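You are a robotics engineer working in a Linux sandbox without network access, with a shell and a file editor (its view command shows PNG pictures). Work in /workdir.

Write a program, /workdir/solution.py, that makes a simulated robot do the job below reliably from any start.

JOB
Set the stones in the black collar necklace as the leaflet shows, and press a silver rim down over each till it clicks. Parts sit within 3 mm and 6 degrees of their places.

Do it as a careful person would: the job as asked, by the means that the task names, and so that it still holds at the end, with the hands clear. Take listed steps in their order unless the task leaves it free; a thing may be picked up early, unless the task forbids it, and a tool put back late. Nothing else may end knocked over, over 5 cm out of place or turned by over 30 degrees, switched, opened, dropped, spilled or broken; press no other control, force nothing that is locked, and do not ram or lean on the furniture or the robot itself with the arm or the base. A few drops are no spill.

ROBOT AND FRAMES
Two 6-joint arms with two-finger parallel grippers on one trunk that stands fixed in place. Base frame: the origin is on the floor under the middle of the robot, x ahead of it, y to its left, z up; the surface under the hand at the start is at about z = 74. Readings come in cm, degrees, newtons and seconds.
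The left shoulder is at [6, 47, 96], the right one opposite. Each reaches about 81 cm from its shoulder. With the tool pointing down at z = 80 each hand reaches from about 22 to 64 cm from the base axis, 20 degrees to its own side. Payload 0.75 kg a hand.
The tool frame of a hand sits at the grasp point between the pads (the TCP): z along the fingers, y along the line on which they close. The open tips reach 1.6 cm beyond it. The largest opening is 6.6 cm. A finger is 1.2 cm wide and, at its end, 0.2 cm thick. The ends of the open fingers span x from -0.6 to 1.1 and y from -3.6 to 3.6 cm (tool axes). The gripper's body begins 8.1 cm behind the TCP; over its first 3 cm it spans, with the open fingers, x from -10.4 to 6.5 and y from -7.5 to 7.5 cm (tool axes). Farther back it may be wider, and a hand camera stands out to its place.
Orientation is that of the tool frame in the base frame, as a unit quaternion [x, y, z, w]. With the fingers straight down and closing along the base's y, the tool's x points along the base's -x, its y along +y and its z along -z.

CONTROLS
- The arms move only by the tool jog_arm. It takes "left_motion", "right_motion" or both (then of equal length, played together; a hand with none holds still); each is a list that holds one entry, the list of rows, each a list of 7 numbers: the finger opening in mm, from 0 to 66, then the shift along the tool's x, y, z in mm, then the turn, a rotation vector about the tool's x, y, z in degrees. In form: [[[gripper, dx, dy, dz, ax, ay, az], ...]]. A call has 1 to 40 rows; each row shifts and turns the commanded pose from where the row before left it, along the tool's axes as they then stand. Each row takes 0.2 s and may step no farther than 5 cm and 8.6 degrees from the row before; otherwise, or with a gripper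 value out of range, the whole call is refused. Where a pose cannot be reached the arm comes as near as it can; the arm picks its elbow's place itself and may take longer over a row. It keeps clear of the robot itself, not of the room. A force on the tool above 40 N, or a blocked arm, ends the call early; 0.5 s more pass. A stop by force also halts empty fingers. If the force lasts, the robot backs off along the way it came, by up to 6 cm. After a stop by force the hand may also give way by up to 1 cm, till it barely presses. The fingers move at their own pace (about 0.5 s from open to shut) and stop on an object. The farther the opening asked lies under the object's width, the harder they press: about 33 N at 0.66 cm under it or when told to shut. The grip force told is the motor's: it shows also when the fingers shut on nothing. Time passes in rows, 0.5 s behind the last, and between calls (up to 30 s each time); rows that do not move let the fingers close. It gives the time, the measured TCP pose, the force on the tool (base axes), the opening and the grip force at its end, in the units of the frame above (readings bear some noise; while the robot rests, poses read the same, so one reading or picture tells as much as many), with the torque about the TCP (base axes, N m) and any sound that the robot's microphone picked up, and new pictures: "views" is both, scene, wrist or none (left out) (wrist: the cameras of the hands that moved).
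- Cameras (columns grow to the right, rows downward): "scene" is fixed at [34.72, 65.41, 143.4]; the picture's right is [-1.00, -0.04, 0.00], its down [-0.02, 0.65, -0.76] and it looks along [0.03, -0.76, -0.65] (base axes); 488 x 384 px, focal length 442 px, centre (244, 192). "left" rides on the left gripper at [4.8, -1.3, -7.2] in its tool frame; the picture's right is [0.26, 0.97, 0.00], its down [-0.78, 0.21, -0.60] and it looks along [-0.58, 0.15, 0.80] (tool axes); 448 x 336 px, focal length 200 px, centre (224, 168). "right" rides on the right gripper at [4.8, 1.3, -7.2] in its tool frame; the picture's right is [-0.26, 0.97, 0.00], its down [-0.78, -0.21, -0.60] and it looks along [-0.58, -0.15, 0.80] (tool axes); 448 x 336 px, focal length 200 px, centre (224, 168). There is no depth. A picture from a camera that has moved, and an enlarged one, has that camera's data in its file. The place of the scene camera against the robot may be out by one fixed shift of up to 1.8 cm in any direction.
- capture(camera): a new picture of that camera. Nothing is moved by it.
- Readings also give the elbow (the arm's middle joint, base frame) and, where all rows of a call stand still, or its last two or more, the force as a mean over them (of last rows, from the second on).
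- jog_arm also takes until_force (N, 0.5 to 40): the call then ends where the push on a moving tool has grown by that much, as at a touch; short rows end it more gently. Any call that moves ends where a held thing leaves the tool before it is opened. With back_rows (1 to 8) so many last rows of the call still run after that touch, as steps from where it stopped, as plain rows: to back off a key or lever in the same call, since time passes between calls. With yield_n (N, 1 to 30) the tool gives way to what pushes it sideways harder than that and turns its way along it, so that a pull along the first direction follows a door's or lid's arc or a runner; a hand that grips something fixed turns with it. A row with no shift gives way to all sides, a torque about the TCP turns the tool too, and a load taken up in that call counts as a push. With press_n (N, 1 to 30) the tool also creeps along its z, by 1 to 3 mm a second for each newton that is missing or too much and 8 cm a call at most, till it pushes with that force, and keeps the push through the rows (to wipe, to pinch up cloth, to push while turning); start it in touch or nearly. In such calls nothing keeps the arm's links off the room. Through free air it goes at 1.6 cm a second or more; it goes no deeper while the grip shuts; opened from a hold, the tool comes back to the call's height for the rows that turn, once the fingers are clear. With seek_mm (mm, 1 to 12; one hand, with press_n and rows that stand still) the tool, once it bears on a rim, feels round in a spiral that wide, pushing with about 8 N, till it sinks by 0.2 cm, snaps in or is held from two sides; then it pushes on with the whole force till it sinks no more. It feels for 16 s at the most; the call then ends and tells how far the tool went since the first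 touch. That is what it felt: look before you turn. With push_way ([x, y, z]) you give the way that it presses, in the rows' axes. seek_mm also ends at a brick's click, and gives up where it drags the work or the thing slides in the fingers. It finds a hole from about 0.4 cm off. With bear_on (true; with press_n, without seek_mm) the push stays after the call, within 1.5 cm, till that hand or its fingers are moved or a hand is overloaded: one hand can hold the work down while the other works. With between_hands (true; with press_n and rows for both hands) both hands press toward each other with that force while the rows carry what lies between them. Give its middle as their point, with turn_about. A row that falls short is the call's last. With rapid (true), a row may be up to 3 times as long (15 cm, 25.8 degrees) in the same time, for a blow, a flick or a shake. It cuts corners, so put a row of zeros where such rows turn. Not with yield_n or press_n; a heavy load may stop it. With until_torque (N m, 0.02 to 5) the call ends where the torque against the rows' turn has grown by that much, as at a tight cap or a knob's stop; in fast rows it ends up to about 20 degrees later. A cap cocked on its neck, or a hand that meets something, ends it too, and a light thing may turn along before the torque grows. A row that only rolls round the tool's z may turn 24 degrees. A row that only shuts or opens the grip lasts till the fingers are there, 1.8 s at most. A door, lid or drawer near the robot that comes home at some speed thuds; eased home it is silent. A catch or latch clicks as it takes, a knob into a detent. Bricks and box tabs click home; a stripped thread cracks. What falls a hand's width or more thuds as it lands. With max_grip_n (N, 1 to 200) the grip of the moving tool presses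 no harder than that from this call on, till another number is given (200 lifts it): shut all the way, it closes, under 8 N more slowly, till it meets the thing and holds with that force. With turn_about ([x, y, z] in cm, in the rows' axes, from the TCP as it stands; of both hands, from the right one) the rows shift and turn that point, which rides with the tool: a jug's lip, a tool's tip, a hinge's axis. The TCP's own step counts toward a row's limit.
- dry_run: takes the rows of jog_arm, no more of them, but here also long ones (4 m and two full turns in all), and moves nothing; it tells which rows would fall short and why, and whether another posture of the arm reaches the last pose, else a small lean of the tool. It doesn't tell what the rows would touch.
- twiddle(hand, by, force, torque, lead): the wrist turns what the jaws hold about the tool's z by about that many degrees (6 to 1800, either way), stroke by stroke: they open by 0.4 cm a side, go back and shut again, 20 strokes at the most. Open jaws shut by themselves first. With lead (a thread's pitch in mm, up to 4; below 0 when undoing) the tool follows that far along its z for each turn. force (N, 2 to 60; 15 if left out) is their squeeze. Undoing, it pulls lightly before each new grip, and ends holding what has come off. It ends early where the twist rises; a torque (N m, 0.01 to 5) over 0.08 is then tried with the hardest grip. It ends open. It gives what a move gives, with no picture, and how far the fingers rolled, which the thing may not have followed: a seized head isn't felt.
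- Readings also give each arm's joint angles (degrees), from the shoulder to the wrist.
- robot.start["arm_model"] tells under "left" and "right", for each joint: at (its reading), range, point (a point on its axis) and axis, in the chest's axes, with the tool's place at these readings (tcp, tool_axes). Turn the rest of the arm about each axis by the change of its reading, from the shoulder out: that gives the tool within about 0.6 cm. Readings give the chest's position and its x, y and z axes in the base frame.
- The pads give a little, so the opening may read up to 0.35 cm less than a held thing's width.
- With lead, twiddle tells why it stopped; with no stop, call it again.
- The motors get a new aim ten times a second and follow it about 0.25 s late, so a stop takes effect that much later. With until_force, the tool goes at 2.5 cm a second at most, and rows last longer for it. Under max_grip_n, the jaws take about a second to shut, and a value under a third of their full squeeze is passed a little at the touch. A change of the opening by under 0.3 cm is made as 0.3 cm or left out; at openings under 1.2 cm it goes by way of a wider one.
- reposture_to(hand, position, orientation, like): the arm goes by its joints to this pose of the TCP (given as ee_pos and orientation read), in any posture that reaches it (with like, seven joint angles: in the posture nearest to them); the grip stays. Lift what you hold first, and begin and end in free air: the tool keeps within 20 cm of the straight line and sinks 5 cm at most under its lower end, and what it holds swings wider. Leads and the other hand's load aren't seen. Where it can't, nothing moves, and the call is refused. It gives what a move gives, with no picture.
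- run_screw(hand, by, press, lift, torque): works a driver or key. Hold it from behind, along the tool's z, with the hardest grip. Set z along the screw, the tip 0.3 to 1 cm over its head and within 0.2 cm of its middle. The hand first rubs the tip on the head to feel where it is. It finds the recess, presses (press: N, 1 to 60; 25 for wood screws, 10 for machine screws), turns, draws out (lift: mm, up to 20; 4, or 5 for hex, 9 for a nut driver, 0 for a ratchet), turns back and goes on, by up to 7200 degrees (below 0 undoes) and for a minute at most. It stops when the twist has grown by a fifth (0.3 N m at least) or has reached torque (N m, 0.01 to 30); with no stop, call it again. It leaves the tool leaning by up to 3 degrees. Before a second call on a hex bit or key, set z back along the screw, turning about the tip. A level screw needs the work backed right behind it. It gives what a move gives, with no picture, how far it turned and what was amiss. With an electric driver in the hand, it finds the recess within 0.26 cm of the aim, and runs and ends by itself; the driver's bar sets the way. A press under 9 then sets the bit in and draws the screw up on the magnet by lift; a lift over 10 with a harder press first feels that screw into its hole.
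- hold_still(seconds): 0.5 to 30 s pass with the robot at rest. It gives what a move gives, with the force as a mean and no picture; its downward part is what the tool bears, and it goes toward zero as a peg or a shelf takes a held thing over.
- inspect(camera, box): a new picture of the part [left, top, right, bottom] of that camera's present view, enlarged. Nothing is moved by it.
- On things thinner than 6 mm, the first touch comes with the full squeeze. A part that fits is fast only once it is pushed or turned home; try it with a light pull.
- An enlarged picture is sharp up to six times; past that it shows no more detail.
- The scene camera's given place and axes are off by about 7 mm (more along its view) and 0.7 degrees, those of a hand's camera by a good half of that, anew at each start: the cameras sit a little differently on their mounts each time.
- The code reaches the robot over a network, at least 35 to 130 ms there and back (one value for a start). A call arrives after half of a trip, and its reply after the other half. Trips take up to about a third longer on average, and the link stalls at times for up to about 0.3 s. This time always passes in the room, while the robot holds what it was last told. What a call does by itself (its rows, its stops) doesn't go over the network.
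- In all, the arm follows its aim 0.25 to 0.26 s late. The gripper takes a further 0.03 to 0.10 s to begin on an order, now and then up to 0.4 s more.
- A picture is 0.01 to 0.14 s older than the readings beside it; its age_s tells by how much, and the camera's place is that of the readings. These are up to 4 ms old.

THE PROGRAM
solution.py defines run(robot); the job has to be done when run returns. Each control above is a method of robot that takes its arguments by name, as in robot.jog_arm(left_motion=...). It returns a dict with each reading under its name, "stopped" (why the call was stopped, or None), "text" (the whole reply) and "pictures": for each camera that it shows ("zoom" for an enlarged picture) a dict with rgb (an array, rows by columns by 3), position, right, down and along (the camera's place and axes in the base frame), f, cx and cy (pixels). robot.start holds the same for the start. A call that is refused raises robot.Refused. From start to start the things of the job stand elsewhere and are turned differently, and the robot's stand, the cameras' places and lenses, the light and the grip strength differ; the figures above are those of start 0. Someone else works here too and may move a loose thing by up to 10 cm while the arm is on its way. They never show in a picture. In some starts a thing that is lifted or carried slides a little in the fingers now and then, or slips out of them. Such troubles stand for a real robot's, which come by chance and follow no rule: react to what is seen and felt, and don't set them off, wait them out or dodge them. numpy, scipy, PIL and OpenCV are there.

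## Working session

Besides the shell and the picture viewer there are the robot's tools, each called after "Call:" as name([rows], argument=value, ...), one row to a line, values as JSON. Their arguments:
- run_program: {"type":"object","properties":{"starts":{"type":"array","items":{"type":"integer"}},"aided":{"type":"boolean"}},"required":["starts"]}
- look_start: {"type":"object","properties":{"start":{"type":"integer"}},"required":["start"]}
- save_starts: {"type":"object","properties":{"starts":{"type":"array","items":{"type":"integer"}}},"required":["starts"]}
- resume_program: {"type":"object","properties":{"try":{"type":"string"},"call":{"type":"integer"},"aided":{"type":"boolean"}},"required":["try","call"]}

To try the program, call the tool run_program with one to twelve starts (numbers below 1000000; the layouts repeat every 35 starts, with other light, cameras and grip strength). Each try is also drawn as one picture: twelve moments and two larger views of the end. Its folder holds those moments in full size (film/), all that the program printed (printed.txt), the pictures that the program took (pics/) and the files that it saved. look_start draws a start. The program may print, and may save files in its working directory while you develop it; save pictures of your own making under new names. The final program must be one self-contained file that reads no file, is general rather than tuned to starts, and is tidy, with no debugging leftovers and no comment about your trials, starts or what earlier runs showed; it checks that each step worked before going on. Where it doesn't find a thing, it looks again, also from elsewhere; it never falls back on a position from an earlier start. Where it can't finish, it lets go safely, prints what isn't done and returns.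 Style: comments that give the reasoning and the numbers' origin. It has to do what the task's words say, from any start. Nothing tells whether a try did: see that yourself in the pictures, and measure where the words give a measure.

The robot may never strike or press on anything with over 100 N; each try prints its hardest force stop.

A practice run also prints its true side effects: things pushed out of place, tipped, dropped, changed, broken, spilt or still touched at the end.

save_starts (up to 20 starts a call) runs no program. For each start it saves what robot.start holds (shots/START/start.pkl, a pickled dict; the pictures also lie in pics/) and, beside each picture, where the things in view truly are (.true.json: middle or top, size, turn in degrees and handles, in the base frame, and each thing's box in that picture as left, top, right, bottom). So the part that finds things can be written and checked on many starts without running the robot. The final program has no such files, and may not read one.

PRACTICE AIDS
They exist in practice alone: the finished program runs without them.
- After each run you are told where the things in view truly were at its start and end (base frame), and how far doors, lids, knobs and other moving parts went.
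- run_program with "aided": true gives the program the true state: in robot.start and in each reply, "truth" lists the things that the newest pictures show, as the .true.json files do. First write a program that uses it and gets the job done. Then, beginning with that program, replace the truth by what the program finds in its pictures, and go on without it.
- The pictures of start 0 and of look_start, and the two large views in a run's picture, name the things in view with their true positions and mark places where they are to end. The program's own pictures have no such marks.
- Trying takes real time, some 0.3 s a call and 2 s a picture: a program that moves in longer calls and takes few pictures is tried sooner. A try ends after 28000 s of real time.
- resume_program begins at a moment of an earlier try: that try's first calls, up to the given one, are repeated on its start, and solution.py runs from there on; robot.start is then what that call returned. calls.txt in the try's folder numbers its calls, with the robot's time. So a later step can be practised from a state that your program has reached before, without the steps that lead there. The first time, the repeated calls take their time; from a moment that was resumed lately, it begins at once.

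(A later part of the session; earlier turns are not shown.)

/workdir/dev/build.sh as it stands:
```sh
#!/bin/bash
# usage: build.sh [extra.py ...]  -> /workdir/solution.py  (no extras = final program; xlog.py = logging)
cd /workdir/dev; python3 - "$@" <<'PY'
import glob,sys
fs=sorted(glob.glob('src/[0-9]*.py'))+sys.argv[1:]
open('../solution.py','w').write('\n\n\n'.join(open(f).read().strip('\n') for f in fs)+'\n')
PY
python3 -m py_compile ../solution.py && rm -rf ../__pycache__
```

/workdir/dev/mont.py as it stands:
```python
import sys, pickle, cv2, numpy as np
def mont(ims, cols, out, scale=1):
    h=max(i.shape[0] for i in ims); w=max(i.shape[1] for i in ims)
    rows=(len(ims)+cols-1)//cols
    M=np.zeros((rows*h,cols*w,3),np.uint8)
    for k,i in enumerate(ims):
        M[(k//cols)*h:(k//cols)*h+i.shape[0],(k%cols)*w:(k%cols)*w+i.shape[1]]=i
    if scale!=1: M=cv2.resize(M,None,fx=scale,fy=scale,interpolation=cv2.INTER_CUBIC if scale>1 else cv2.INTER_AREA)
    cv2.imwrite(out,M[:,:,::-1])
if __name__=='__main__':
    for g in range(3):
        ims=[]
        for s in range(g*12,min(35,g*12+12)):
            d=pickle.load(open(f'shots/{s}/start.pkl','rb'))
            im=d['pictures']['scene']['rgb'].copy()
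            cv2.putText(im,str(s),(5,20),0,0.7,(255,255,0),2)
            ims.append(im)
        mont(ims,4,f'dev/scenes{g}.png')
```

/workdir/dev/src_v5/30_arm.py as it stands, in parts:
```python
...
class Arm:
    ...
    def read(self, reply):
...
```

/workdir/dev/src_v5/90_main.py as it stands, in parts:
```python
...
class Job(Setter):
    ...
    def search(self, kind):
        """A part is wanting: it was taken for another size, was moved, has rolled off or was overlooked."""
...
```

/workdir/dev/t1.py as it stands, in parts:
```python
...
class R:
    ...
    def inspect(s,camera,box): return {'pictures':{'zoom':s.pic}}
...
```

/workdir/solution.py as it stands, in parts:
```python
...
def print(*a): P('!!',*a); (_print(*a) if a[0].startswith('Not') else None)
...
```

```bash
cd /workdir/dev; cat src/60_plan.py; cat show.py; ls ../runs | tail -15
```

```text
# ---------------------------------------------------------------- choosing a grasp
# The fingers always close level and across the part's axis. A grasp then has one angle of its own, its slant:
# the lean that the tool has when the part in it is level.
TIP_GAP = .25                   # the fingertips stay this far over the part's base, so that it can enter its cup
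LEAN_RANGE = -56, 46            # beyond these the gripper's body is lower than the fingertips' ground
ON_EDGE = 93                    # a part is top-heavy: from under 87 degrees it rocks over, from over 99 it falls
HEADINGS = np.arange(0, 360, 7.5)
DETOUR = 14                     # the cost of laying a part down and taking it up again


def wrapped(degrees):
    return (degrees + 180) % 360 - 180


def slant_of(axis_in_tool):
    return np.degrees(np.arctan2(axis_in_tool[..., 0], -axis_in_tool[..., 2]))


def pad_point(limits):
    """Where the grip point goes in the tool frame: as far inside the pads as it can while, for each (lean, depth)
    of the limits, the fingertips reach no more than the depth below it."""
    x, back = (grid.ravel() for grid in np.meshgrid(np.arange(-.2, .9, .02), np.arange(0, .7, .02)))
    inside = np.min([back, x - TIP_BACK + SLOPE_BACK * back, TIP_FRONT + SLOPE_FRONT * back - x], 0)
    worth = np.minimum(inside, .45) - .05 * (abs(x - .35) + back)
    for lean, depth in limits:
        sine, cosine = np.sin(np.radians(lean)), np.cos(np.radians(lean))
        worth -= 10 * np.maximum(back * cosine + np.maximum((x - TIP_BACK) * sine, (x - TIP_FRONT) * sine) - depth, 0)
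    best = worth.argmax()
    return np.array([x[best], 0, TIP_Z - back[best]])


def flop(arm, q):
    """Near 1 where the hand's weight doesn't hold the wrist to one side of its play, so that it may swing unseen."""
    elbow, wrist, tcp, axes = links(arm.side, q)
    moment = np.cross(tcp + axes @ [-2, 0, -10] - wrist, UP)
    forearm = unit(wrist - elbow)
    about = np.stack([forearm, unit(np.cross(forearm, axes[..., 2]))])
    return np.exp(-((about * moment).sum(-1) / .8) ** 2).sum(0)


def stance_cost(arm, room, poses, opening, posts, beside_board=False):
    """What speaks against having the tool in each of these poses; infinite where it can't be."""
    q = arm.joints_for(poses)
    cost = strain(q)
    good = np.flatnonzero(np.isfinite(cost))
    if len(good):
        local = hand_points(opening)
        body = local[:, 2] < -8
        points = poses[0][good, None] + local @ np.swapaxes(poses[1][good], 1, 2)
        gaps, height = room.gaps(points, posts), points[..., 2] - room.board_top
        board = above(room.beside_board(points), height)
        fingers = np.minimum(gaps, board if beside_board else np.inf)[:, ~body].min(1)
        hand = np.min([gaps, board, height + BOARD_THICK], 0)[:, body].min(1)
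        cost[good] += np.where((fingers > -.2) & (hand > .15), 0, np.inf) + .7 * flop(arm, q[good]) \
            + 6 * np.exp(-np.maximum(fingers, -.2) / .15) + np.exp(-np.maximum(fingers, 0) / .6) \
            + 5 * np.exp(-np.maximum(hand, 0) / .5)
    return cost


def repeats(axes, part):
    """What has failed is better not done the same way again: a cost for each earlier stance within 22 degrees."""
    return sum(3 * (np.einsum("nij,ij->n", axes, before) > 2.85) for before in part.stances)


@dataclass
class Put:
    cost: float
    axes: np.ndarray
    spot: np.ndarray = None  # where the grip point is to be; None for the part's cup
    tilt: float = 0


@dataclass
class Plan:
    cost: float
    arm: Arm
    axes: np.ndarray
    pad: np.ndarray
    opening: float


class Planner:
    """Finds how a part can be brought to a cup, or a step nearer to it."""

    def __init__(self, arms, room, part, cup):
        self.arms, self.room, self.part, self.cup, self.kind = arms, room, part, cup, part.kind
        self.lies_in = room.cup_near(part.pose[0], 1)
        self.posts = room.posts([part, self.lies_in] if self.lies_in else [part])
        self.posts_at_cup = room.posts([part, cup])
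        self.spots = {}
        # What setting the part costs at best, and the arms that come near that.
        costs = [min(self.into_cup(arm, slant, pad_point([(slant, GRIP_HEIGHT - TIP_GAP)])).cost for slant in range(-36, 39, 6))
                 for arm in arms]
        self.least = min(costs)
        self.takers = [arm for arm, cost in zip(arms, costs) if cost <= self.least + 4]

    def into_cup(self, arm, slant, pad):
        if not -40 <= slant <= 40:
            return Put(np.inf, None)
        axes = tool_axes(HEADINGS, slant)
        point = grip_point(self.cup.pose(self.room.collar))
        cost = stance_cost(arm, self.room, (point - axes @ pad, axes), 2 * self.kind.radius + .3, self.posts_at_cup)
        # From about 22 degrees of lean the camera sees the cup best.
        return Put(cost.min() + ((slant - 22) / 30) ** 2, axes[cost.argmin()])

    def free_spots(self, arm, takers):
        """A few places with nothing near, in easy reach of this arm and of one of those that take the part on."""
        if (arm, takers) not in self.spots:
            room = self.room
            grid = np.array([[x, y, 0.] for x in range(28, 58, 2) for y in range(-36, 37, 2)])
            room_round = np.min([(np.linalg.norm(grid[:, None, :2] - self.posts[:, :2], axis=2) - self.posts[:, 3]).min(1),
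                                 abs(room.beside_board(grid)) + .5], 0)

            def stretch(hand):
                return (np.maximum(abs(np.linalg.norm((grid - SHOULDER[hand.side])[:, :2], axis=1) - 46) - 5, 0) / 5) ** 2

            cost = stretch(arm) + np.min([stretch(taker) for taker in takers], 0) + 60 * np.exp(-room_round / 1.1) \
                + .02 * np.linalg.norm((grid - self.part.middle)[:, :2], axis=1) + .1 * np.maximum(32 - grid[:, 0], 0)
            spots = self.spots[arm, takers] = []
            for _ in range(3):
                best = grid[cost.argmin()]
                spots.append((cost.min(), best + room.ground(best) * UP))
                cost = np.where(np.linalg.norm(grid - best, axis=1) < 7, np.inf, cost)
        return self.spots[arm, takers]

    def onto_table(self, arm, slant, pad):
        """Lay the part flat, or nearly so that it drops flat. Where the tool can't lean far enough for that, as with
        a part that lay upside down, stand it on its edge: that leaves a quarter turn for the next grasp."""
        best = Put(np.inf, None)
        tilts = [tilt for size in (0, 10, 20, ON_EDGE, ON_EDGE + 4) for tilt in {size, -size}
                 if LEAN_RANGE[0] <= wrapped(slant + tilt) <= LEAN_RANGE[1]]
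        for tilt in [tilt for tilt in tilts if abs(tilt) < 45] or tilts:
            lean, on_edge = wrapped(slant + tilt), abs(tilt) > 45
            axes = tool_axes(HEADINGS, lean)
            for spot_cost, spot in self.free_spots(arm, (arm,) if on_edge else tuple(self.takers)):
                point = spot + self.kind.rest_height(tilt) * UP
                cost = spot_cost + stance_cost(arm, self.room, (point - axes @ pad, axes), 2 * self.kind.radius + 1.2, self.posts)
                if on_edge:
                    # The next grasp comes from the side of the part's top.
                    again = tool_axes(HEADINGS + 180 * (tilt < 0), 36)
                    cost += DETOUR + abs(tilt) - ON_EDGE + stance_cost(arm, self.room, (point - again @ pad, again), 2 * self.kind.radius + 1.2, self.posts)
                else:
                    cost += (tilt / 10) ** 2
                if DETOUR + cost.min() < best.cost:
                    best = Put(DETOUR + cost.min(), axes[cost.argmin()], point, tilt)
        return best

    def grasps(self):
        """The ways to take the part as it lies, each with its slant."""
        part, kind, room = self.part, self.kind, self.room
        level = abs(part.axis[2]) > .96
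        azimuth = np.degrees(np.arctan2(part.axis[1], part.axis[0]))
        point = grip_point(part.pose)
        depth = kind.rest_height(part.tilt) - TIP_GAP + .05 * (part.tilt > 90)
        if self.lies_in and kind.hue:
            # The fingers have to close over the cup's wall, or they take the collar.
            depth = np.clip(point[2] - room.board_top - CUP_TOP - .2, .03, depth)
        for headings in [HEADINGS] if level else [azimuth + back + np.array([-6, 0, 6]) for back in (0, 180)]:
            upright = part.axis @ tool_axes(headings, 0)
            for slant in range(-180, 180, 3):
                leans = wrapped(slant - slant_of(upright))
                lean = np.median(leans)
                if not LEAN_RANGE[0] <= lean <= LEAN_RANGE[1]:
                    continue
                # The fingertips keep off the ground here, and off it again when the part is level or on its edge.
                later = (slant, GRIP_HEIGHT - TIP_GAP) if LEAN_RANGE[0] - 20 <= slant <= LEAN_RANGE[1] + 20 else \
                    (slant - ON_EDGE * np.sign(slant), kind.radius - TIP_GAP)
                pad = pad_point([(lean, depth), later])
                axes = tool_axes(headings, leans)
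                extra = (upright[:, 1] / .08) ** 2 + np.where((leans < LEAN_RANGE[0]) | (leans > LEAN_RANGE[1]), np.inf, 0)
                # From a low camera the part's distance is unsure, and caught off its middle it is squeezed out.
                extra += repeats(axes, part) + (max(-lean - 15, 0) / 8) ** 2
                for arm in self.arms:
                    for spare in (1.2, .6):
                        opening = 2 * kind.radius + spare
                        cost = extra + (1.2 - spare) * 3 + stance_cost(arm, room, (point - axes @ pad, axes), opening, self.posts,
                                                                       level and room.beside_board(point) > .4)
                        if np.isfinite(cost.min()):
                            yield slant, Plan(cost.min(), arm, axes[cost.argmin()], pad, opening)
                        if cost.min() < 3 or not np.isfinite(strain(arm.joints_for((point - axes @ pad, axes)))).any():
                            break

    def best(self):
        """The grasp that is best together with what follows it, or None."""
        grasps = sorted(self.grasps(), key=lambda entry: entry[1].cost)
        least, best = np.inf, None
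        for slant, plan in grasps:
            if plan.cost < least:
                total = plan.cost + self.into_cup(plan.arm, slant, plan.pad).cost
                least, best = (total, plan) if total < least else (least, best)
        for slant, plan in grasps:
            if plan.cost + DETOUR + self.least < least:
                total = plan.cost + self.onto_table(plan.arm, slant, plan.pad).cost + self.least
                least, best = (total, plan) if total < least else (least, best)
        if best:
            best.cost = least
        return best


def pressing(arms, room, rim, arm_out):
    """How to press on a rim's top face with both fingertips, or None. The tool always leans a little, so that it is
    known which corner of the tips bears; but not much, since a leaning wrist gives way under the push."""
    radius, posts = STONE_RADII[rim.kind.size], room.posts([rim.cup])
    top = rim.cup.pose(room.collar, CUP_FLOOR + RIM_HEIGHT)[0]
    best = Plan(np.inf, None, None, None, 2 * radius + .06)  # the face runs from 0.15 within the radius to 0.35 beyond
    for arm in arms:
        for lean in (-15, -9, 9, 15, 21, 27, 33, 39):
            axes, corner = tool_axes(HEADINGS, lean), np.array([TIP_BACK if lean > 0 else TIP_FRONT, 0, TIP_Z])
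            poses = top - axes @ corner, axes
            cost = stance_cost(arm, room, poses, best.opening, posts) + repeats(axes, rim) + (lean / 25) ** 2 + (lean < 0) \
                + .3 * np.nan_to_num(effort(arm.joints_for(poses), arm.q)) + 1.5 * (arm is not arm_out)
            if cost.min() < best.cost:
                best = Plan(cost.min(), arm, axes[cost.argmin()], corner, best.opening)
    return best if best.arm else None
import sys
from vis import *
from mont import mont
# show.py run half cols ids...   (half=0: whole picture; negative: no overlay)
ims=[]; half=float(sys.argv[2]); L=load(sys.argv[1])
for a in sys.argv[4:]:
    if '_' in a: L=load(a); continue
    e=L[int(a)]
    for i,pp in enumerate(e['pics']):
        p=unpack(pp); outs=[]; pt=e.get('pt')
        if 'fit' in e: outs=[K[e['kind']].outline(e['fit'],p.pose[0])]; pt=grip_point(e['fit'])
        if 'best' in e: outs=[K[e['best'][0]].outline(e['best'][1][i],p.pose[0])]; pt=grip_point(e['best'][1][i])
        s=3 if half else 1; im=draw(p,outs if half>=0 else [],s)
        if half: im=around(im,p,pt,abs(half),s)
        cv2.putText(im,a+e['tag'],(3,14),0,.5,(255,255,0),1); ims.append(im)
mont(ims,int(sys.argv[3]),'m.png',1)
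032_start52
033_start63
034_start63
035_start37
035_start47
035_start48
035_start53
035_start57
035_start64
035_start65
035_start67
035_start68
035_start69
035_start77
035_start87
```

```bash
cd /workdir/dev; ls ../runs/035_start48; awk '$1>=690 && $1<=900' ../runs/035_start48/out.txt | cut -c1-230; python3 show.py 035_start48 4 4 174 175 180 181 187 188 196 198
```

```text
calls.txt
film
film.png
log.pkl
out.txt
pics
printed.txt
solution.py
states.pkl
 692   laid  <medium [50.1, -35.3, 74.4] T0>
 692 STEP call 439
 699  identify #152 medium T1 m11.2 | small  T11 m-0.2 | small  T15 m-0.4 0.55/26.0 0.68/26.0
 699   recognised medium rim T1 lead 11.5
 699 examined True True medium rim [ 50.1 -36.   74.4] T0 <medium [50.1, -35.3, 74.4] T0>
 699 PLAN medium rim [ 50.1 -36.   74.4] T0 cup -27 right cost 3.0 slant 27 lean 27 pad [-0.   0.   1.4] open 4.2
 705   refit take #153 0.68/24.2 [ 0.    0.07 -0.02] 0.1
 706   refit take #154 0.68/24.1 [ 0.02 -0.02  0.03] 0.6
 712   took w -0.12 off pad [0.06 0.   0.03] tipgap 0.26
 715   refit lift #155 0.69/20.8 [0.03 0.03 0.14] 1.6
 715   lifted #156 0.69/20.7 0.69/20.8 0.01 1 tipgap 0.08
 722    over #157 0.73/20.7 0.77/20.8 0.13 1 collar 0.85/41.8 [0.   0.15 3.82]
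 724    over #158 0.67/21.0 0.76/20.3 0.17 1 collar 0.84/47.9 [-0.03 -0.3   1.66]
 725    over #159 0.73/20.8 0.81/21.1 0.16 0 collar 0.83/45.2 [0.03 0.17 1.05]
 726    over #160 0.70/20.6 0.81/20.9 0.16 1 collar 0.84/45.5 [-0.   -0.07  0.67]
 741   press grip False 3:z-0.01,xy0.05,F9/8 8:z-0.03,xy0.10,F1/11 13:z-0.10,xy0.16,F6/16 3:z-0.06,xy0.16,F5/6 <medium [50.1, 1.1, 76.1] T0>
 741    collar 0.85/45.7 [ 0.01 -0.08  0.03]
 741   refit sits #161 0.82/23.5 [-0.   -0.02  0.23] 2.1
 741   SITS True medium rim <medium [50.1, 1.1, 76.1] T0>
 741 STEP call 473
 741 PRESS medium rim cup -27 right lean 27 cost 1.9
 743    over #162 collar 0.84/56.0 [0.03 0.02 3.32]
 744    over #163 collar 0.83/54.7 [0.08 0.03 2.47]
 746    over #164 collar 0.81/54.3 [-0.02  0.03  1.53]
 756   press tips True 3:z-0.02,xy0.07,F14/6 10:z-0.09,xy0.13,F8/15 16:z-0.16,xy0.27,F6/20 SNAP <medium [50.1, 1.1, 75.9] T0>
 756    collar 0.86/42.0 [-0.01  0.01 -0.02]
 756   refit sits #165 0.81/19.9 [0.03 0.02 0.15] 1.2
 756   SITS True medium rim <medium [50.1, 1.1, 75.9] T0>
 759    collar 0.88/102.9 [ 0.1  -0.04 -0.07]
 759    colour inf tiny blue stone #166
 767    collar 0.83/38.4 [-0.01  0.02 -0.11]
 767    colour 0.06 tiny blue stone #167
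 767   SITS True tiny blue stone <tiny [54.5, 12.5, 76.0] T0>
 767    colour 0.06 small red stone #168
 767    colour 0.05 small red stone #169
 767    colour 0.06 tiny blue stone #170
 767 STEP call 493
 775  identify #171 small  T1 m6.5 | small  T179 m0.0 | tiny r T8 m-0.4 0.54/22.7 0.56/20.4
 775   recognised small rim T1 lead 6.4
 775 examined True True small rim [ 35.8 -13.3  74.4] T0 <small [35.5, -12.9, 74.4] T0>
 775 PLAN small rim [ 35.8 -13.3  74.4] T0 cup 51.45 left cost 3.6 slant 33 lean 33 pad [-0.   0.   1.4] open 3.9
 786   refit take #172 0.72/22.0 [-0.04  0.08  0.31] 0.7
 787   refit take #173 0.69/21.5 [-0.01 -0.01 -0.04] 0.5
 792   took w -0.06 off pad [ 0.1   0.   -0.18] tipgap 0.05
 796   refit lift #174 0.65/18.5 [-0.    0.01  0.08] 1.2
 796   lifted #175 0.66/18.5 0.68/18.7 0.04 3 tipgap -0.05
 804    over #176 0.73/18.5 0.76/18.5 0.03 1 collar 0.78/40.7 [ 0.16 -0.16  4.06]
 806    over #177 0.76/18.5 0.76/18.3 0.08 2 collar 0.81/38.7 [ 0.07 -0.09  2.03]
 808    over #178 0.73/18.5 0.70/18.3 0.07 2 collar 0.66/39.1 [ 0.12 -0.01  1.15]
 809    over #179 0.70/18.5 0.78/18.2 0.07 4 collar 0.66/39.2 [ 0.09 -0.1   0.83]
 810    over #180 0.69/18.4 0.80/18.7 0.14 4 collar 0.78/35.7 [-0.    0.07  0.64]
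 826   press grip False 3:z-0.02,xy0.01,F3/9 8:z0.01,xy0.03,F6/16 13:z-0.43,xy0.48,F9/22 3:z-0.36,xy0.73,F12/10 
 826    collar 0.76/44.4 [ 0.1  -0.04  0.05]
 826   refit sits #181 0.49/19.1 [0.13 0.17 0.05] 0.4
 826   SITS True small rim 
 826 STEP call 529
 826 PRESS small rim cup 51.45 left lean 21 cost 1.8
 828    over #182 collar 0.68/40.4 [ 0.09 -0.22  3.76]
 830    over #183 collar 0.65/39.2 [ 0.01 -0.15  2.31]
 832    over #184 collar 0.68/38.0 [ 0.16 -0.01  1.49]
 832    over #185 collar 0.67/38.0 [0.06 0.14 1.42]
 834    over #186 collar 0.66/37.7 [ 0.13 -0.12  1.55]
 835    over #187 collar 0.68/38.9 [-0.08 -0.03  1.43]
 845   HALT stopped in row 3 (left hand): the force on the tool passed its limit at 40 N (the readings [-0.2  0.4  2.7] heard None [51.62 10.67 77.52]
 849   press tips False 3:z-0.27,xy0.08,F8/6 10:z-0.32,xy0.14,F8/14 16:z-0.31,xy0.19,F4/20 21:z-0.33,xy0.22,F5/25 25:z-0.33,xy0.24,F11/30 
 849    collar 0.86/38.2 [-0.07 -0.06  0.05]
 849   refit sits #188 0.50/21.1 [-0.27 -0.02  0.2 ] 2.8
 849   SITS True small rim 
 849 !! Trying again: the small rim didn't click.
 850 STEP call 553
 850 PRESS small rim cup 51.45 left lean 21 cost 2.0
 852    over #189 collar 0.72/42.4 [-0.34  0.34  2.15]
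 854    over #190 collar 0.71/44.3 [-0.02  0.02  1.74]
 855    over #191 collar 0.73/43.2 [-0.08  0.08  1.37]
 867   HALT stopped in row 3 (left hand): the force on the tool passed its limit at 41 N (the readings [-1.3  1.1  0.3] heard None [51.47 10.45 77.38]
 871   press tips False 3:z-0.11,xy0.11,F14/6 10:z-0.38,xy0.26,F8/14 16:z-0.39,xy0.28,F16/23 21:z-0.47,xy0.29,F12/28 25:z-0.39,xy0.34,F8/32 29:z-0.53,xy0.41,F18/34 
 871    collar 0.39/30.5 [-0.15 -0.47  0.33]
 871 !! Trying again: the collar isn't where it was.
 875 STEP call 574
 875 PRESS small rim cup 51.45 left lean 21 cost 2.1
 879    over #192 collar 0.50/45.6 [ 0.03 -0.14  2.94]
 881    over #193 collar 0.59/42.9 [ 0.14 -0.03  1.89]
 882    over #194 collar 0.51/48.3 [-0.26 -0.26  1.53]
 883    over #195 collar 0.50/45.0 [-0.07  0.08  1.41]
 894   HALT stopped in row 5 (left hand): the force on the tool passed its limit at 42 N (the readings [-0.7  0.4  2.8] heard None [51.74 10.75 77.71]
 898   press tips False 3:z-0.19,xy0.13,F4/6 10:z-0.31,xy0.19,F3/14 16:z-0.33,xy0.26,F16/22 21:z-0.36,xy0.40,F20/25 25:z-0.35,xy0.52,F18/30 
 898    collar 0.53/51.1 [-0.62  0.2   0.06]
 898   refit sits #196 0.42/21.1 [-0.52 -0.08  0.33] 1.9
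 898   SITS False small rim 
 900    collar 0.56/59.3 [-0.07  0.06  0.11]
 900   refit sits #197 0.42/21.3 [ 0.16  0.38 -0.09] 0.1
 900   SITS False small rim 
 900 !! Trying again: the small rim doesn't sit right.
```

View /workdir/dev/m.png

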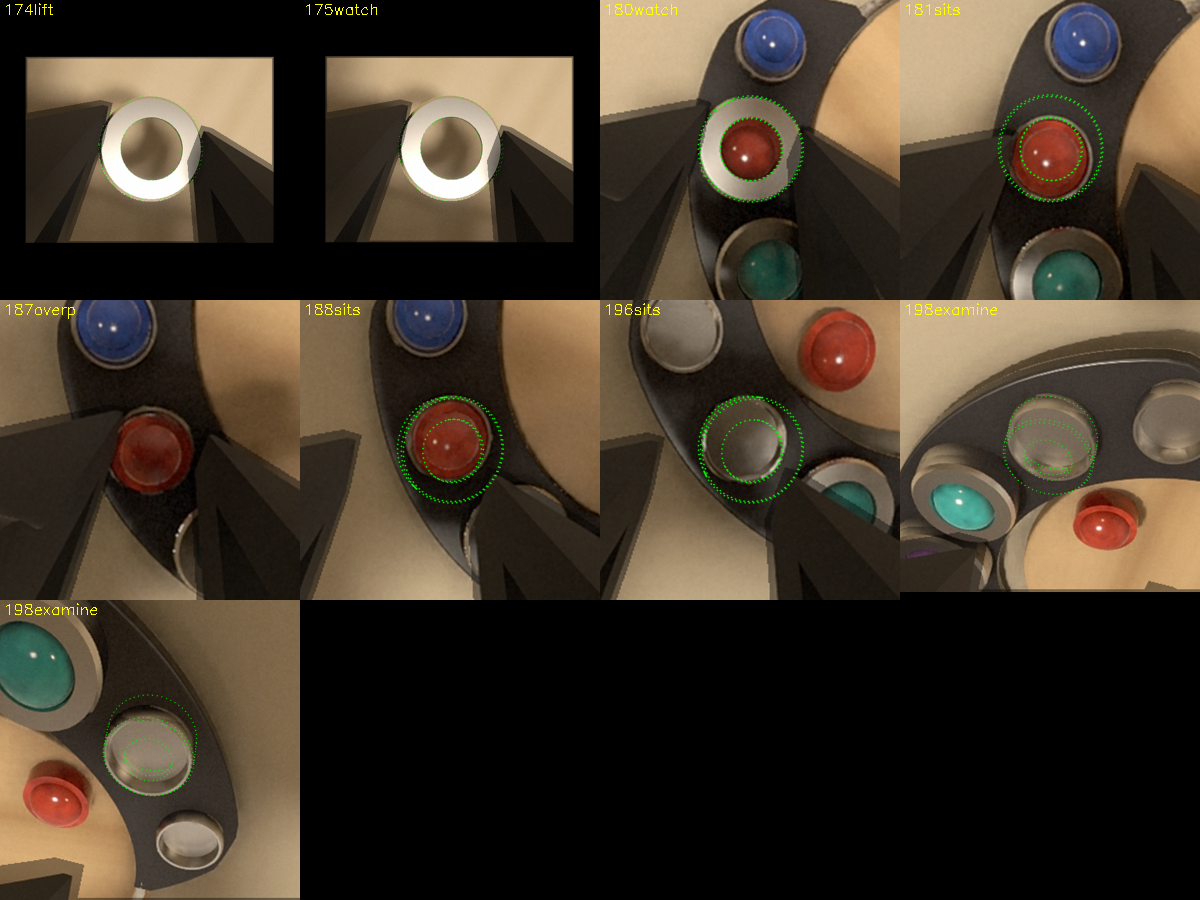

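```bash
cd /workdir/dev; cat x18.py; cat xres.py | cut -c1-200; cat mkres.py; sed -n 505,532p ../runs/035_start48/calls.txt | cut -c1-260
```

```text
# diagnostic: pictures through the press; stop after the first press
def _snap(tag):
    s=JOB[0]; a=s.arm; pic=a.look(compose(a.pose,(UP*1.4,np.eye(3)))[0],4)
    P('   DIAG',tag,keep(tag,[pic],pt=compose(a.pose,(UP*1.4,np.eye(3)))[0]),a.pose[0],'w',a.width,a.force,tr('rim',a.pose[0],2.5))
INP=[0]
wrap(Setter,'press',lambda *a: INP.__setitem__(0,0),lambda *a: INP.__setitem__(0,1))
wrap(Arm,'ease',lambda *a,**k: INP[0] and _snap('ease'))
wrap(Arm,'push',lambda *a,**k: INP[0] and _snap('push'))
wrap(Arm,'relax',lambda *a,**k: INP[0] and _snap('relax'))
wrap(Arm,'grip',lambda *a,**k: INP[0] and _snap('open'))
def _stop(*a): raise Abort()
wrap(Setter,'check_seat',None,_stop)
RESUME=70,b'gASV9BgAAAAAAAB9lCiMBGFybXOUXZQofZQojAVyb2JvdJRoBFGMBHNpZGWUjARsZWZ0lIwHb2Zmc2V0c5SMFm51bXB5Ll9jb3JlLm11bHRpYXJyYXmUjAxfcmVjb25zdHJ1Y3SUk5SMBW51bXB5lIwHbmRhcnJheZSTlEsAhZRDAWKUh5RSlChLAUsG
import sys,pickle,base64,glob
d=glob.glob(f'/workdir/runs/*{sys.argv[1]}')[-1]; n=int(sys.argv[2]); S=pickle.load(open(d+'/states.pkl','rb'))
open('xres.py','w').write('RESUME=%d,%r\n'%(n,base64.b64encode(S[n])))
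505 792.5 s jog_arm
506 794.1 s jog_arm
507 795.9 s jog_arm
508 795.9 s inspect
509 804.4 s jog_arm
510 804.5 s inspect
511 806.2 s jog_arm
512 806.2 s inspect
513 808.0 s jog_arm
514 808.1 s inspect
515 809.3 s jog_arm
516 809.4 s inspect
517 810.4 s jog_arm
518 810.5 s inspect
519 811.7 s jog_arm
520 813.3 s jog_arm
521 814.9 s jog_arm
522 816.5 s jog_arm
523 818.6 s jog_arm
524 820.0 s jog_arm
525 821.2 s jog_arm
526 822.4 s jog_arm
527 824.0 s jog_arm
528 825.8 s jog_arm
529 825.8 s inspect
530 828.1 s jog_arm
531 828.1 s inspect
532 829.8 s jog_arm
```

```bash
cd /workdir/dev; python3 mkres.py 035_start48 493; ./build.sh xlog.py xres.py x18.py; wc -l ../solution.py
```

```text
2189 ../solution.py
```

Call:
resume_program(try="035_start48", call=493, aided=true)

```text
start 48: the program ran to its end; ended at 827 s after 42 calls; force stops 0; side effects: none; picture: runs/036_start48/film.png
truly, at the start (base frame, cm): large purple stone middle [52.4, 36.0, 74.7], turned 110.0 degrees; medium teal stone middle [26.0, 28.9, 74.6], turned 49.0 degrees; medium teal stone middle [47.7, -8.5, 75.7], turned -78.0 degrees; small red stone middle [63.5, 25.4, 75.7], turned -80.0 degrees; small red stone middle [48.7, 41.8, 74.6], turned -118.0 degrees; tiny blue stone middle [42.6, -13.1, 75.6], turned -53.0 degrees; tiny blue stone middle [36.3, 19.3, 74.5], turned 152.0 degrees; large silver rim middle [36.7, 0.2, 74.4], turned -18.0 degrees; medium silver rim middle [61.2, -22.9, 75.5], turned 118.0 degrees; medium silver rim middle [59.0, -8.5, 75.5], turned -90.0 degrees; small silver rim middle [35.5, -12.9, 74.4], turned -51.0 degrees; small silver rim middle [43.8, -19.0, 75.5], turned 26.0 degrees; tiny silver rim middle [55.8, -27.3, 74.4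], turned -143.0 degrees; tiny silver rim middle [59.4, -13.9, 75.5], turned 77.0 degrees; medium yellow stone middle [46.0, 23.8, 75.7], turned -90.0 degrees; small green stone middle [59.0, 29.1, 75.7], turned -90.0 degrees
truly, at the end (base frame, cm): large purple stone middle [49.1, 4.6, 76.2], turned -142.0 degrees; medium teal stone middle [49.8, 8.3, 76.1], turned -166.0 degrees; medium teal stone middle [50.1, 1.1, 76.1], turned -10.0 degrees; small red stone middle [52.4, -1.3, 76.1], turned -109.0 degrees; small red stone middle [51.8, 11.0, 76.1], turned 108.0 degrees; tiny blue stone middle [54.5, 12.5, 76.0], turned 58.0 degrees; large silver rim middle [49.1, 4.7, 75.9], turned 62.0 degrees; medium silver rim middle [49.8, 8.3, 75.9], turned -30.0 degrees; small silver rim middle [51.8, 11.0, 76.1], turned 51.0 degrees; small silver rim middle [43.8, -19.0, 75.5], turned 26.0 degrees; tiny silver rim middle [55.8, -27.3, 74.4], turned -143.0 degrees; tiny silver rim middle [59.4, -13.9, 75.5], turned 77.0 degrees; black collar necklace middle [55.2, 4.9, 75.5], turned -87.0 degrees; collar stone board middle [53.5, 5.0, 74.8], turned -90.0 degrees; medium yellow stone middle [46.0, 23.8, 75.7], turned -90.0 degrees; small green stone middle [59.0, 29.1, 75.7], turned -90.0 degrees
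abort
```

```bash
cd /workdir/dev; cut -c1-230 ../runs/036_start48/out.txt
```

```text
 767 STEP call 493
 775  identify #0 small  T1 m7.0 | tiny r T10 m-0.7 | small  T179 m-0.8 0.56/22.7 0.56/20.4
 775   recognised small rim T1 lead 7.8
 775 examined True True small rim [ 35.8 -13.3  74.4] T0 <small [35.5, -12.9, 74.4] T0>
 775 PLAN small rim [ 35.8 -13.3  74.4] T0 cup 51.45 left cost 3.5 slant 33 lean 33 pad [-0.   0.   1.4] open 3.9
 786   refit take #1 0.69/21.7 [-0.05  0.04  0.26] 0.6
 788   refit take #2 0.69/21.5 [-0.01 -0.01  0.01] 0.4
 795   took w -0.06 off pad [ 0.04  0.   -0.04] tipgap 0.19
 798   refit lift #3 0.65/18.6 [-0.01  0.08  0.06] 2.3
 798   lifted #4 0.66/18.5 0.67/18.9 0.03 2 tipgap 0.14
 806    over #5 0.75/18.5 0.76/18.4 0.01 1 collar 0.78/41.6 [ 0.21 -0.12  4.28]
 808    over #6 0.76/18.5 0.77/18.3 0.06 2 collar 0.80/39.1 [ 0.16 -0.12  2.24]
 810    over #7 0.71/18.5 0.78/18.3 0.07 4 collar 0.78/39.4 [ 0.14 -0.22  1.07]
 812    over #8 0.72/18.5 0.79/18.1 0.08 2 collar 0.80/37.4 [ 0.04 -0.06  0.87]
 813    DIAG ease #9 [51.73 10.04 77.6 ] w 2.64 [ 6.1 -9.2  6.7] <small [52.0, 10.9, 76.3] T3>
 815    DIAG push #10 [51.56 10.09 77.31] w 2.64 [-6.1  7.2  8.1] <small [51.8, 10.9, 76.1] T1>
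 816    DIAG push #11 [51.47 10.11 77.16] w 2.6 [ 3.6  2.3 14.3] <small [51.8, 11.0, 76.0] T0>
 818    DIAG push #12 [51.47 10.12 77.14] w 2.6 [ 3.5  7.1 19. ] <small [51.8, 11.0, 76.0] T0>
 820    DIAG push #13 [51.48 10.09 77.16] w 2.6 [-5.5  9.4  9.2] <small [51.8, 11.0, 76.1] T1>
 821    DIAG open #14 [51.33  9.97 77.05] w 3.24 [-8.  11.7  7.3] <small [51.8, 11.0, 76.1] T0>
 824    DIAG relax #15 [51.31  9.97 77.1 ] w 3.2 [-6.9  9.5  1.6] <small [51.8, 11.0, 76.1] T0>
 825    DIAG ease #16 [51.31  9.87 78.08] w 3.2 [-4.3  5.7 -4.5] <small [51.8, 11.0, 76.1] T0>
 827   press grip False 3:z-0.29,xy0.18,F9/8 8:z-0.44,xy0.27,F4/14 13:z-0.46,xy0.27,F8/19 3:z-0.44,xy0.26,F11/9 <small [51.8, 11.0, 76.1] T0>
 827 ABORT
```

```bash
cd /workdir/dev; cat > x20.py <<'E'
def run(robot):
    s=robot.start
    print({k:v for k,v in s.items() if k.startswith('left') or k in('heard','stopped','time')})
    r=robot.inspect(camera='left',box=[120,90,330,250])
    print([(t['name'],t['centre'],t['tilt']) for t in r.get('truth',[]) if 'small' in t['name'] or 'collar' in t['name']])
    r=robot.capture(camera='scene')
    print([(t['name'],t['centre'],t['tilt']) for t in r.get('truth',[]) if 'small' in t['name'] or 'collar' in t['name']])
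    r=robot.hold_still(seconds=1)
    print(r['text'][:600])
    r=robot.inspect(camera='left',box=[120,90,330,250])
    print([(t['name'],t['centre'],t['tilt']) for t in r.get('truth',[]) if 'small' in t['name'] or 'collar' in t['name']])
E
cp x20.py ../solution.py
```

```text
(no output)
```

Call:
resume_program(try="035_start48", call=522, aided=true)

```text
start 48: the program ran to its end; ended at 818 s after 4 calls; force stops 0; side effects: sc bib is still touched; sc rim is still touched; picture: runs/037_start48/film.png
truly, at the start (base frame, cm): large purple stone middle [52.4, 36.0, 74.7], turned 110.0 degrees; medium teal stone middle [26.0, 28.9, 74.6], turned 49.0 degrees; medium teal stone middle [47.7, -8.5, 75.7], turned -78.0 degrees; small red stone middle [63.5, 25.4, 75.7], turned -80.0 degrees; small red stone middle [48.7, 41.8, 74.6], turned -118.0 degrees; tiny blue stone middle [42.6, -13.1, 75.6], turned -53.0 degrees; tiny blue stone middle [36.3, 19.3, 74.5], turned 152.0 degrees; large silver rim middle [36.7, 0.2, 74.4], turned -18.0 degrees; medium silver rim middle [61.2, -22.9, 75.5], turned 118.0 degrees; medium silver rim middle [59.0, -8.5, 75.5], turned -90.0 degrees; small silver rim middle [35.5, -12.9, 74.4], turned -51.0 degrees; small silver rim middle [43.8, -19.0, 75.5], turned 26.0 degrees; tiny silver rim middle [55.8, -27.3, 74.4], turned -143.0 degrees; tiny silver rim middle [59.4, -13.9, 75.5], turned 77.0 degrees; medium yellow stone middle [46.0, 23.8, 75.7], turned -90.0 degrees; small green stone middle [59.0, 29.1, 75.7], turned -90.0 degrees
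truly, at the end (base frame, cm): medium teal stone middle [49.8, 8.3, 76.1], turned -166.0 degrees; small red stone middle [51.8, 10.9, 76.1], turned 108.0 degrees; tiny blue stone middle [55.2, -2.7, 76.1], turned 79.0 degrees; tiny blue stone middle [54.5, 12.5, 76.0], turned 58.0 degrees; large silver rim middle [49.1, 4.6, 75.9], turned 62.0 degrees; medium silver rim middle [49.8, 8.2, 75.9], turned -30.0 degrees; small silver rim middle [51.7, 10.7, 76.2], turned 48.0 degrees; small silver rim middle [43.8, -19.0, 75.5], turned 26.0 degrees; tiny silver rim middle [55.8, -27.3, 74.4], turned -143.0 degrees; tiny silver rim middle [59.4, -13.9, 75.5], turned 77.0 degrees; black collar necklace middle [55.2, 4.9, 75.5], turned -87.0 degrees; collar stone board middle [53.5, 5.0, 74.8], turned -90.0 degrees; medium yellow stone middle [46.0, 23.8, 75.7], turned -90.0 degrees; small green stone middle [59.0, 29.1, 75.7], turned -90.0 degrees; collar leaflet middle [81.1, 3.5, 87.3], turned -84.0 degrees
{'stopped': None, 'time': 816.5, 'left_ee_pos': [51.22, 10.49, 77.16], 'left_orientation': [0.931, 0.25, 0.252, -0.082], 'left_wrist_force': [1.0, 5.5, 20.4], 'left_mean force': [1.51, 5.51, 19.55], 'left_ft_torque': [0.47, -0.17, -0.06], 'left_width': 2.62, 'left_grasp_force': 23.0, 'left_joint angles': [48.9, 57.9, 0.0, 57.0, -34.1, 64.8, -86.4], 'left_elbow': [24.78, 25.48, 106.91], "left joints allow a turn about the tool's z of": [90.0, -260.0]}
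[('small red stone', [52.4, -1.4, 76.1], 0), ('small red stone', [51.8, 10.9, 76.1], 0), ('small silver rim', [51.7, 10.7, 76.2], 8), ('small silver rim', [43.8, -19.0, 75.5], 0), ('black collar necklace', [55.2, 4.9, 75.5], 0), ('collar stone board', [53.5, 5.0, 74.8], 0)]
[('small red stone', [51.8, 10.9, 76.1], 0), ('small silver rim', [51.7, 10.7, 76.2], 8), ('small silver rim', [43.8, -19.0, 75.5], 0), ('black collar necklace', [55.2, 4.9, 75.5], 0), ('collar stone board', [53.5, 5.0, 74.8], 0), ('small green stone', [59.0, 29.1, 75.7], 0), ('collar leaflet', [81.1, 3.5, 87.3], 0)]
time: 818.2
left_ee_pos: [51.22, 10.48, 77.16]
left_orientation: [0.932, 0.25, 0.251, -0.082]
left_wrist_force: [0.8, 5.8, 20.4]
left_mean force: [1.42, 5.28, 20.27]
left_ft_torque: [0.43, -0.18, -0.12]
left_width: 2.62
left_grasp_force: 22.6
left_joint angles: [48.9, 57.9, 0.0, 56.9, -34.0, 64.8, -86.4]
left_elbow: [24.78, 25.48, 106.91]
right_ee_pos: [28.04, -41.23, 96.75]
right_orientation: [0.031, 0.999, 0.024, -0.007]
right_wrist_force: [-0.7, -0.2, -0.5]
right_mean force: [-0.89, -0.35, 0.24]
right_ft_torque: [-0.03, -0.01, 0.0]
right_width: 2.28
right_grasp_force: 0.1
right_joint angles
[('small red stone', [51.8, 10.9, 76.1], 0), ('small silver rim', [51.7, 10.7, 76.2], 8), ('small silver rim', [43.8, -19.0, 75.5], 0), ('black collar necklace', [55.2, 4.9, 75.5], 0), ('collar stone board', [53.5, 5.0, 74.8], 0), ('small green stone', [59.0, 29.1, 75.7], 0), ('collar leaflet', [81.1, 3.5, 87.3], 0)]
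```

```bash
cd /workdir/dev; ls ../runs/037_start48/pics; python3 - <<'E'
import cv2,glob,numpy as np
fs=sorted(glob.glob('../runs/037_start48/pics/*zoom*.png'))
print(fs)
ims=[cv2.resize(cv2.imread(f),None,fx=1.5,fy=1.5) for f in fs[:1]]
cv2.imwrite('m.png',np.hstack(ims))
E
```

```text
573_zoom.json
573_zoom.png
574_scene.json
574_scene.png
576_zoom.json
576_zoom.png
['../runs/037_start48/pics/573_zoom.png', '../runs/037_start48/pics/576_zoom.png']
```

View /workdir/dev/m.png

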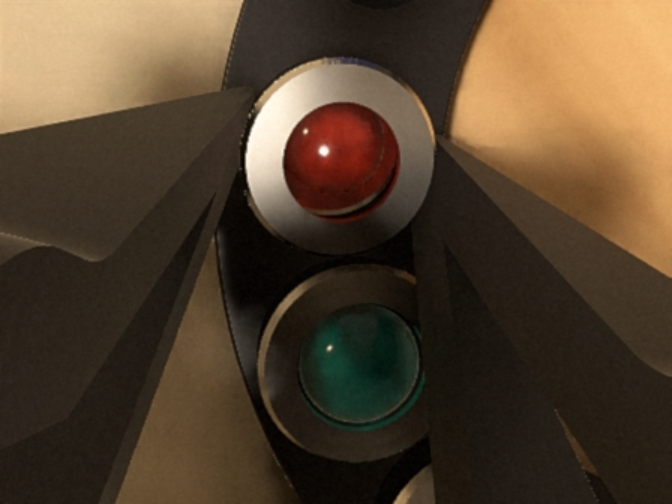

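Call:
resume_program(try="035_start48", call=523, aided=true)

```text
start 48: the program ran to its end; ended at 820 s after 4 calls; force stops 0; side effects: sc bib is still touched; sc rim is still touched; picture: runs/038_start48/film.png
truly, at the start (base frame, cm): large purple stone middle [52.4, 36.0, 74.7], turned 110.0 degrees; medium teal stone middle [26.0, 28.9, 74.6], turned 49.0 degrees; medium teal stone middle [47.7, -8.5, 75.7], turned -78.0 degrees; small red stone middle [63.5, 25.4, 75.7], turned -80.0 degrees; small red stone middle [48.7, 41.8, 74.6], turned -118.0 degrees; tiny blue stone middle [42.6, -13.1, 75.6], turned -53.0 degrees; tiny blue stone middle [36.3, 19.3, 74.5], turned 152.0 degrees; large silver rim middle [36.7, 0.2, 74.4], turned -18.0 degrees; medium silver rim middle [61.2, -22.9, 75.5], turned 118.0 degrees; medium silver rim middle [59.0, -8.5, 75.5], turned -90.0 degrees; small silver rim middle [35.5, -12.9, 74.4], turned -51.0 degrees; small silver rim middle [43.8, -19.0, 75.5], turned 26.0 degrees; tiny silver rim middle [55.8, -27.3, 74.4], turned -143.0 degrees; tiny silver rim middle [59.4, -13.9, 75.5], turned 77.0 degrees; medium yellow stone middle [46.0, 23.8, 75.7], turned -90.0 degrees; small green stone middle [59.0, 29.1, 75.7], turned -90.0 degrees
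truly, at the end (base frame, cm): large purple stone middle [49.1, 4.6, 76.2], turned -142.0 degrees; medium teal stone middle [49.8, 8.3, 76.1], turned -166.0 degrees; medium teal stone middle [50.1, 1.1, 76.1], turned -10.0 degrees; small red stone middle [52.4, -1.4, 76.1], turned -109.0 degrees; small red stone middle [51.8, 10.9, 76.1], turned 108.0 degrees; tiny blue stone middle [55.2, -2.7, 76.1], turned 79.0 degrees; tiny blue stone middle [54.5, 12.5, 76.0], turned 58.0 degrees; large silver rim middle [49.1, 4.6, 75.9], turned 62.0 degrees; medium silver rim middle [50.2, 1.1, 76.0], turned 133.0 degrees; medium silver rim middle [49.8, 8.3, 75.9], turned -30.0 degrees; small silver rim middle [51.7, 10.7, 76.2], turned 48.0 degrees; small silver rim middle [43.8, -19.0, 75.5], turned 26.0 degrees; tiny silver rim middle [55.8, -27.3, 74.4], turned -143.0 degrees; tiny silver rim middle [59.4, -13.9, 75.5], turned 77.0 degrees; black collar necklace middle [55.2, 4.9, 75.5], turned -87.0 degrees; collar stone board middle [53.5, 5.0, 74.8], turned -90.0 degrees
{'stopped': None, 'time': 818.0, 'left_ee_pos': [51.22, 10.48, 77.17], 'left_orientation': [0.933, 0.248, 0.247, -0.081], 'left_wrist_force': [-1.8, 5.1, 7.6], 'left_mean force': [-2.55, 6.1, 7.69], 'left_ft_torque': [-0.11, -0.21, -0.25], 'left_width': 2.6, 'left_grasp_force': 22.9, 'left_joint angles': [48.7, 57.9, 0.0, 56.7, -33.3, 64.9, -87.1], 'left_elbow': [24.78, 25.48, 106.91], "left joints allow a turn about the tool's z of": [80.0, -260.0]}
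[('small red stone', [52.4, -1.4, 76.1], 0), ('small red stone', [51.8, 10.9, 76.1], 0), ('small silver rim', [51.7, 10.7, 76.2], 8), ('small silver rim', [43.8, -19.0, 75.5], 0), ('black collar necklace', [55.2, 4.9, 75.5], 0), ('collar stone board', [53.5, 5.0, 74.8], 0)]
[('small red stone', [52.4, -1.4, 76.1], 0), ('small red stone', [51.8, 10.9, 76.1], 0), ('small silver rim', [51.7, 10.7, 76.2], 8), ('small silver rim', [43.8, -19.0, 75.5], 0), ('black collar necklace', [55.2, 4.9, 75.5], 0), ('collar stone board', [53.5, 5.0, 74.8], 0)]
time: 820.0
left_ee_pos: [51.21, 10.48, 77.17]
left_orientation: [0.933, 0.249, 0.247, -0.081]
left_wrist_force: [-1.5, 5.0, 7.4]
left_mean force: [-1.01, 4.67, 7.35]
left_ft_torque: [-0.06, -0.18, -0.25]
left_width: 2.6
left_grasp_force: 22.5
left_joint angles: [48.7, 57.9, 0.0, 56.7, -33.3, 64.9, -87.1]
left_elbow: [24.78, 25.48, 106.91]
right_ee_pos: [28.04, -41.23, 96.75]
right_orientation: [0.031, 0.999, 0.024, -0.008]
right_wrist_force: [-0.7, -0.3, -0.6]
right_mean force: [-0.89, -0.38, 0.21]
right_ft_torque: [-0.03, -0.01, 0.0]
right_width: 2.28
right_grasp_force: 0.1
right_joint angle
[('small red stone', [52.4, -1.4, 76.1], 0), ('small red stone', [51.8, 10.9, 76.1], 0), ('small silver rim', [51.7, 10.7, 76.2], 8), ('small silver rim', [43.8, -19.0, 75.5], 0), ('black collar necklace', [55.2, 4.9, 75.5], 0), ('collar stone board', [53.5, 5.0, 74.8], 0)]
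```

```bash
cd /workdir/dev; cat > s1.py <<'E'
import re,glob,numpy as np,collections
rows=[];tips=[]
for f in sorted(glob.glob('../runs/02[789]_*/out.txt')+glob.glob('../runs/035_*/out.txt')):
    L=open(f).read().split('\n'); gap=None; plan=None; took=None
    for i,l in enumerate(L):
        if ' PLAN ' in l: plan=l
        m=re.search(r'took .*tipgap (\S+)',l)
        if m: took=float(m.group(1))
        m=re.search(r'lifted .*tipgap (\S+)',l)
        if m: gap=float(m.group(1))
        if 'press grip' in l:
            ps=re.findall(r'(\d+):z(\S+?),xy(\S+?),F(\d+)/(-?\d+)( SNAP)?',l)
            snap=next((int(p[0]) for p in ps if p[5]),0)
            T=re.search(r'T(\d+)>',l)
            lean=int(re.search(r'lean (-?\d+)',plan).group(1))
            rows.append((f.split('/')[2],l.split()[0],plan.split()[2],lean,took,gap,snap,float(ps[0][1]),min(float(p[1]) for p in ps)-float(ps[0][1]),max(float(p[2]) for p in ps),int(T.group(1)) if T else -1))
        if 'press tips' in l:
            ps=re.findall(r'(\d+):z(\S+?),xy(\S+?),F(\d+)/(-?\d+)( SNAP)?',l)
            snap=next((int(p[0]) for p in ps if p[5]),0)
            T=re.search(r'T(\d+)>',l)
            tips.append((f.split('/')[2],l.split()[0],snap,float(ps[0][1]),min(float(p[1]) for p in ps),max(float(p[2]) for p in ps),int(T.group(1)) if T else -1))
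print(len(rows),collections.Counter(r[6] for r in rows)); print(len(tips),collections.Counter(r[2] for r in tips))
g=np.array([r[5] for r in rows]); print('gap pct',np.percentile(g,[0,1,5,10,25,50,75,95]))
for lo,hi in((-1,.02),(.02,.08),(.08,.14),(.14,.2),(.2,1)):
    R=[r for r in rows if lo<=r[5]<hi]; print(lo,hi,len(R),'snap',sum(r[6]>0 for r in R),'tilt>3',sum(r[10]>3 or r[10]<0 for r in R),'sink',np.round(np.percentile([r[8] for r in R],[0,10,50]),2))
print('odd grip'); [print(r) for r in rows if r[10]>2 or r[10]<0 or r[9]>.55]
print('odd tips'); [print(r) for r in tips if r[2]==0]
E
python3 s1.py
```

```text
298 Counter({0: 190, 13: 70, 8: 36, 3: 2})
184 Counter({16: 127, 10: 47, 21: 6, 0: 4})
gap pct [-0.05   -0.0403  0.      0.02    0.07    0.15    0.22    0.3215]
-1 0.02 23 snap 9 tilt>3 1 sink [-0.41 -0.3  -0.15]
0.02 0.08 54 snap 25 tilt>3 0 sink [-0.53 -0.22 -0.13]
0.08 0.14 56 snap 23 tilt>3 1 sink [-0.53 -0.26 -0.14]
0.14 0.2 66 snap 22 tilt>3 2 sink [-0.41 -0.27 -0.14]
0.2 1 99 snap 29 tilt>3 3 sink [-0.67 -0.36 -0.18]
odd grip
('028_start18', '781', 'small', 30, 0.27, 0.14, 0, -0.03, -0.06, 0.05, 9)
('028_start22', '772', 'small', 39, 0.31, 0.28, 0, -0.18, -0.38000000000000006, 0.36, 17)
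('028_start22', '1080', 'tiny', 27, 0.27, 0.18, 0, 0.0, -0.14, 0.14, 10)
('029_start42', '771', 'small', 39, 0.38, 0.26, 0, -0.01, -0.16999999999999998, 0.22, 17)
('035_start37', '1057', 'tiny', 27, 0.25, 0.29, 0, -0.02, -0.25, 0.14, 9)
('035_start48', '826', 'small', 33, 0.05, -0.05, 0, -0.02, -0.41, 0.73, -1)
('035_start48', '1095', 'small', 30, 0.11, 0.1, 0, -0.03, -0.23, 0.4, 3)
('035_start65', '472', 'large', -39, 0.07, 0.08, 0, -0.13, -0.44999999999999996, 0.54, 7)
odd tips
('035_start48', '849', 0, -0.27, -0.33, 0.24, -1)
('035_start48', '871', 0, -0.11, -0.53, 0.41, -1)
('035_start48', '898', 0, -0.19, -0.36, 0.52, -1)
('035_start65', '496', 0, -0.05, -0.26, 0.29, 14)
```

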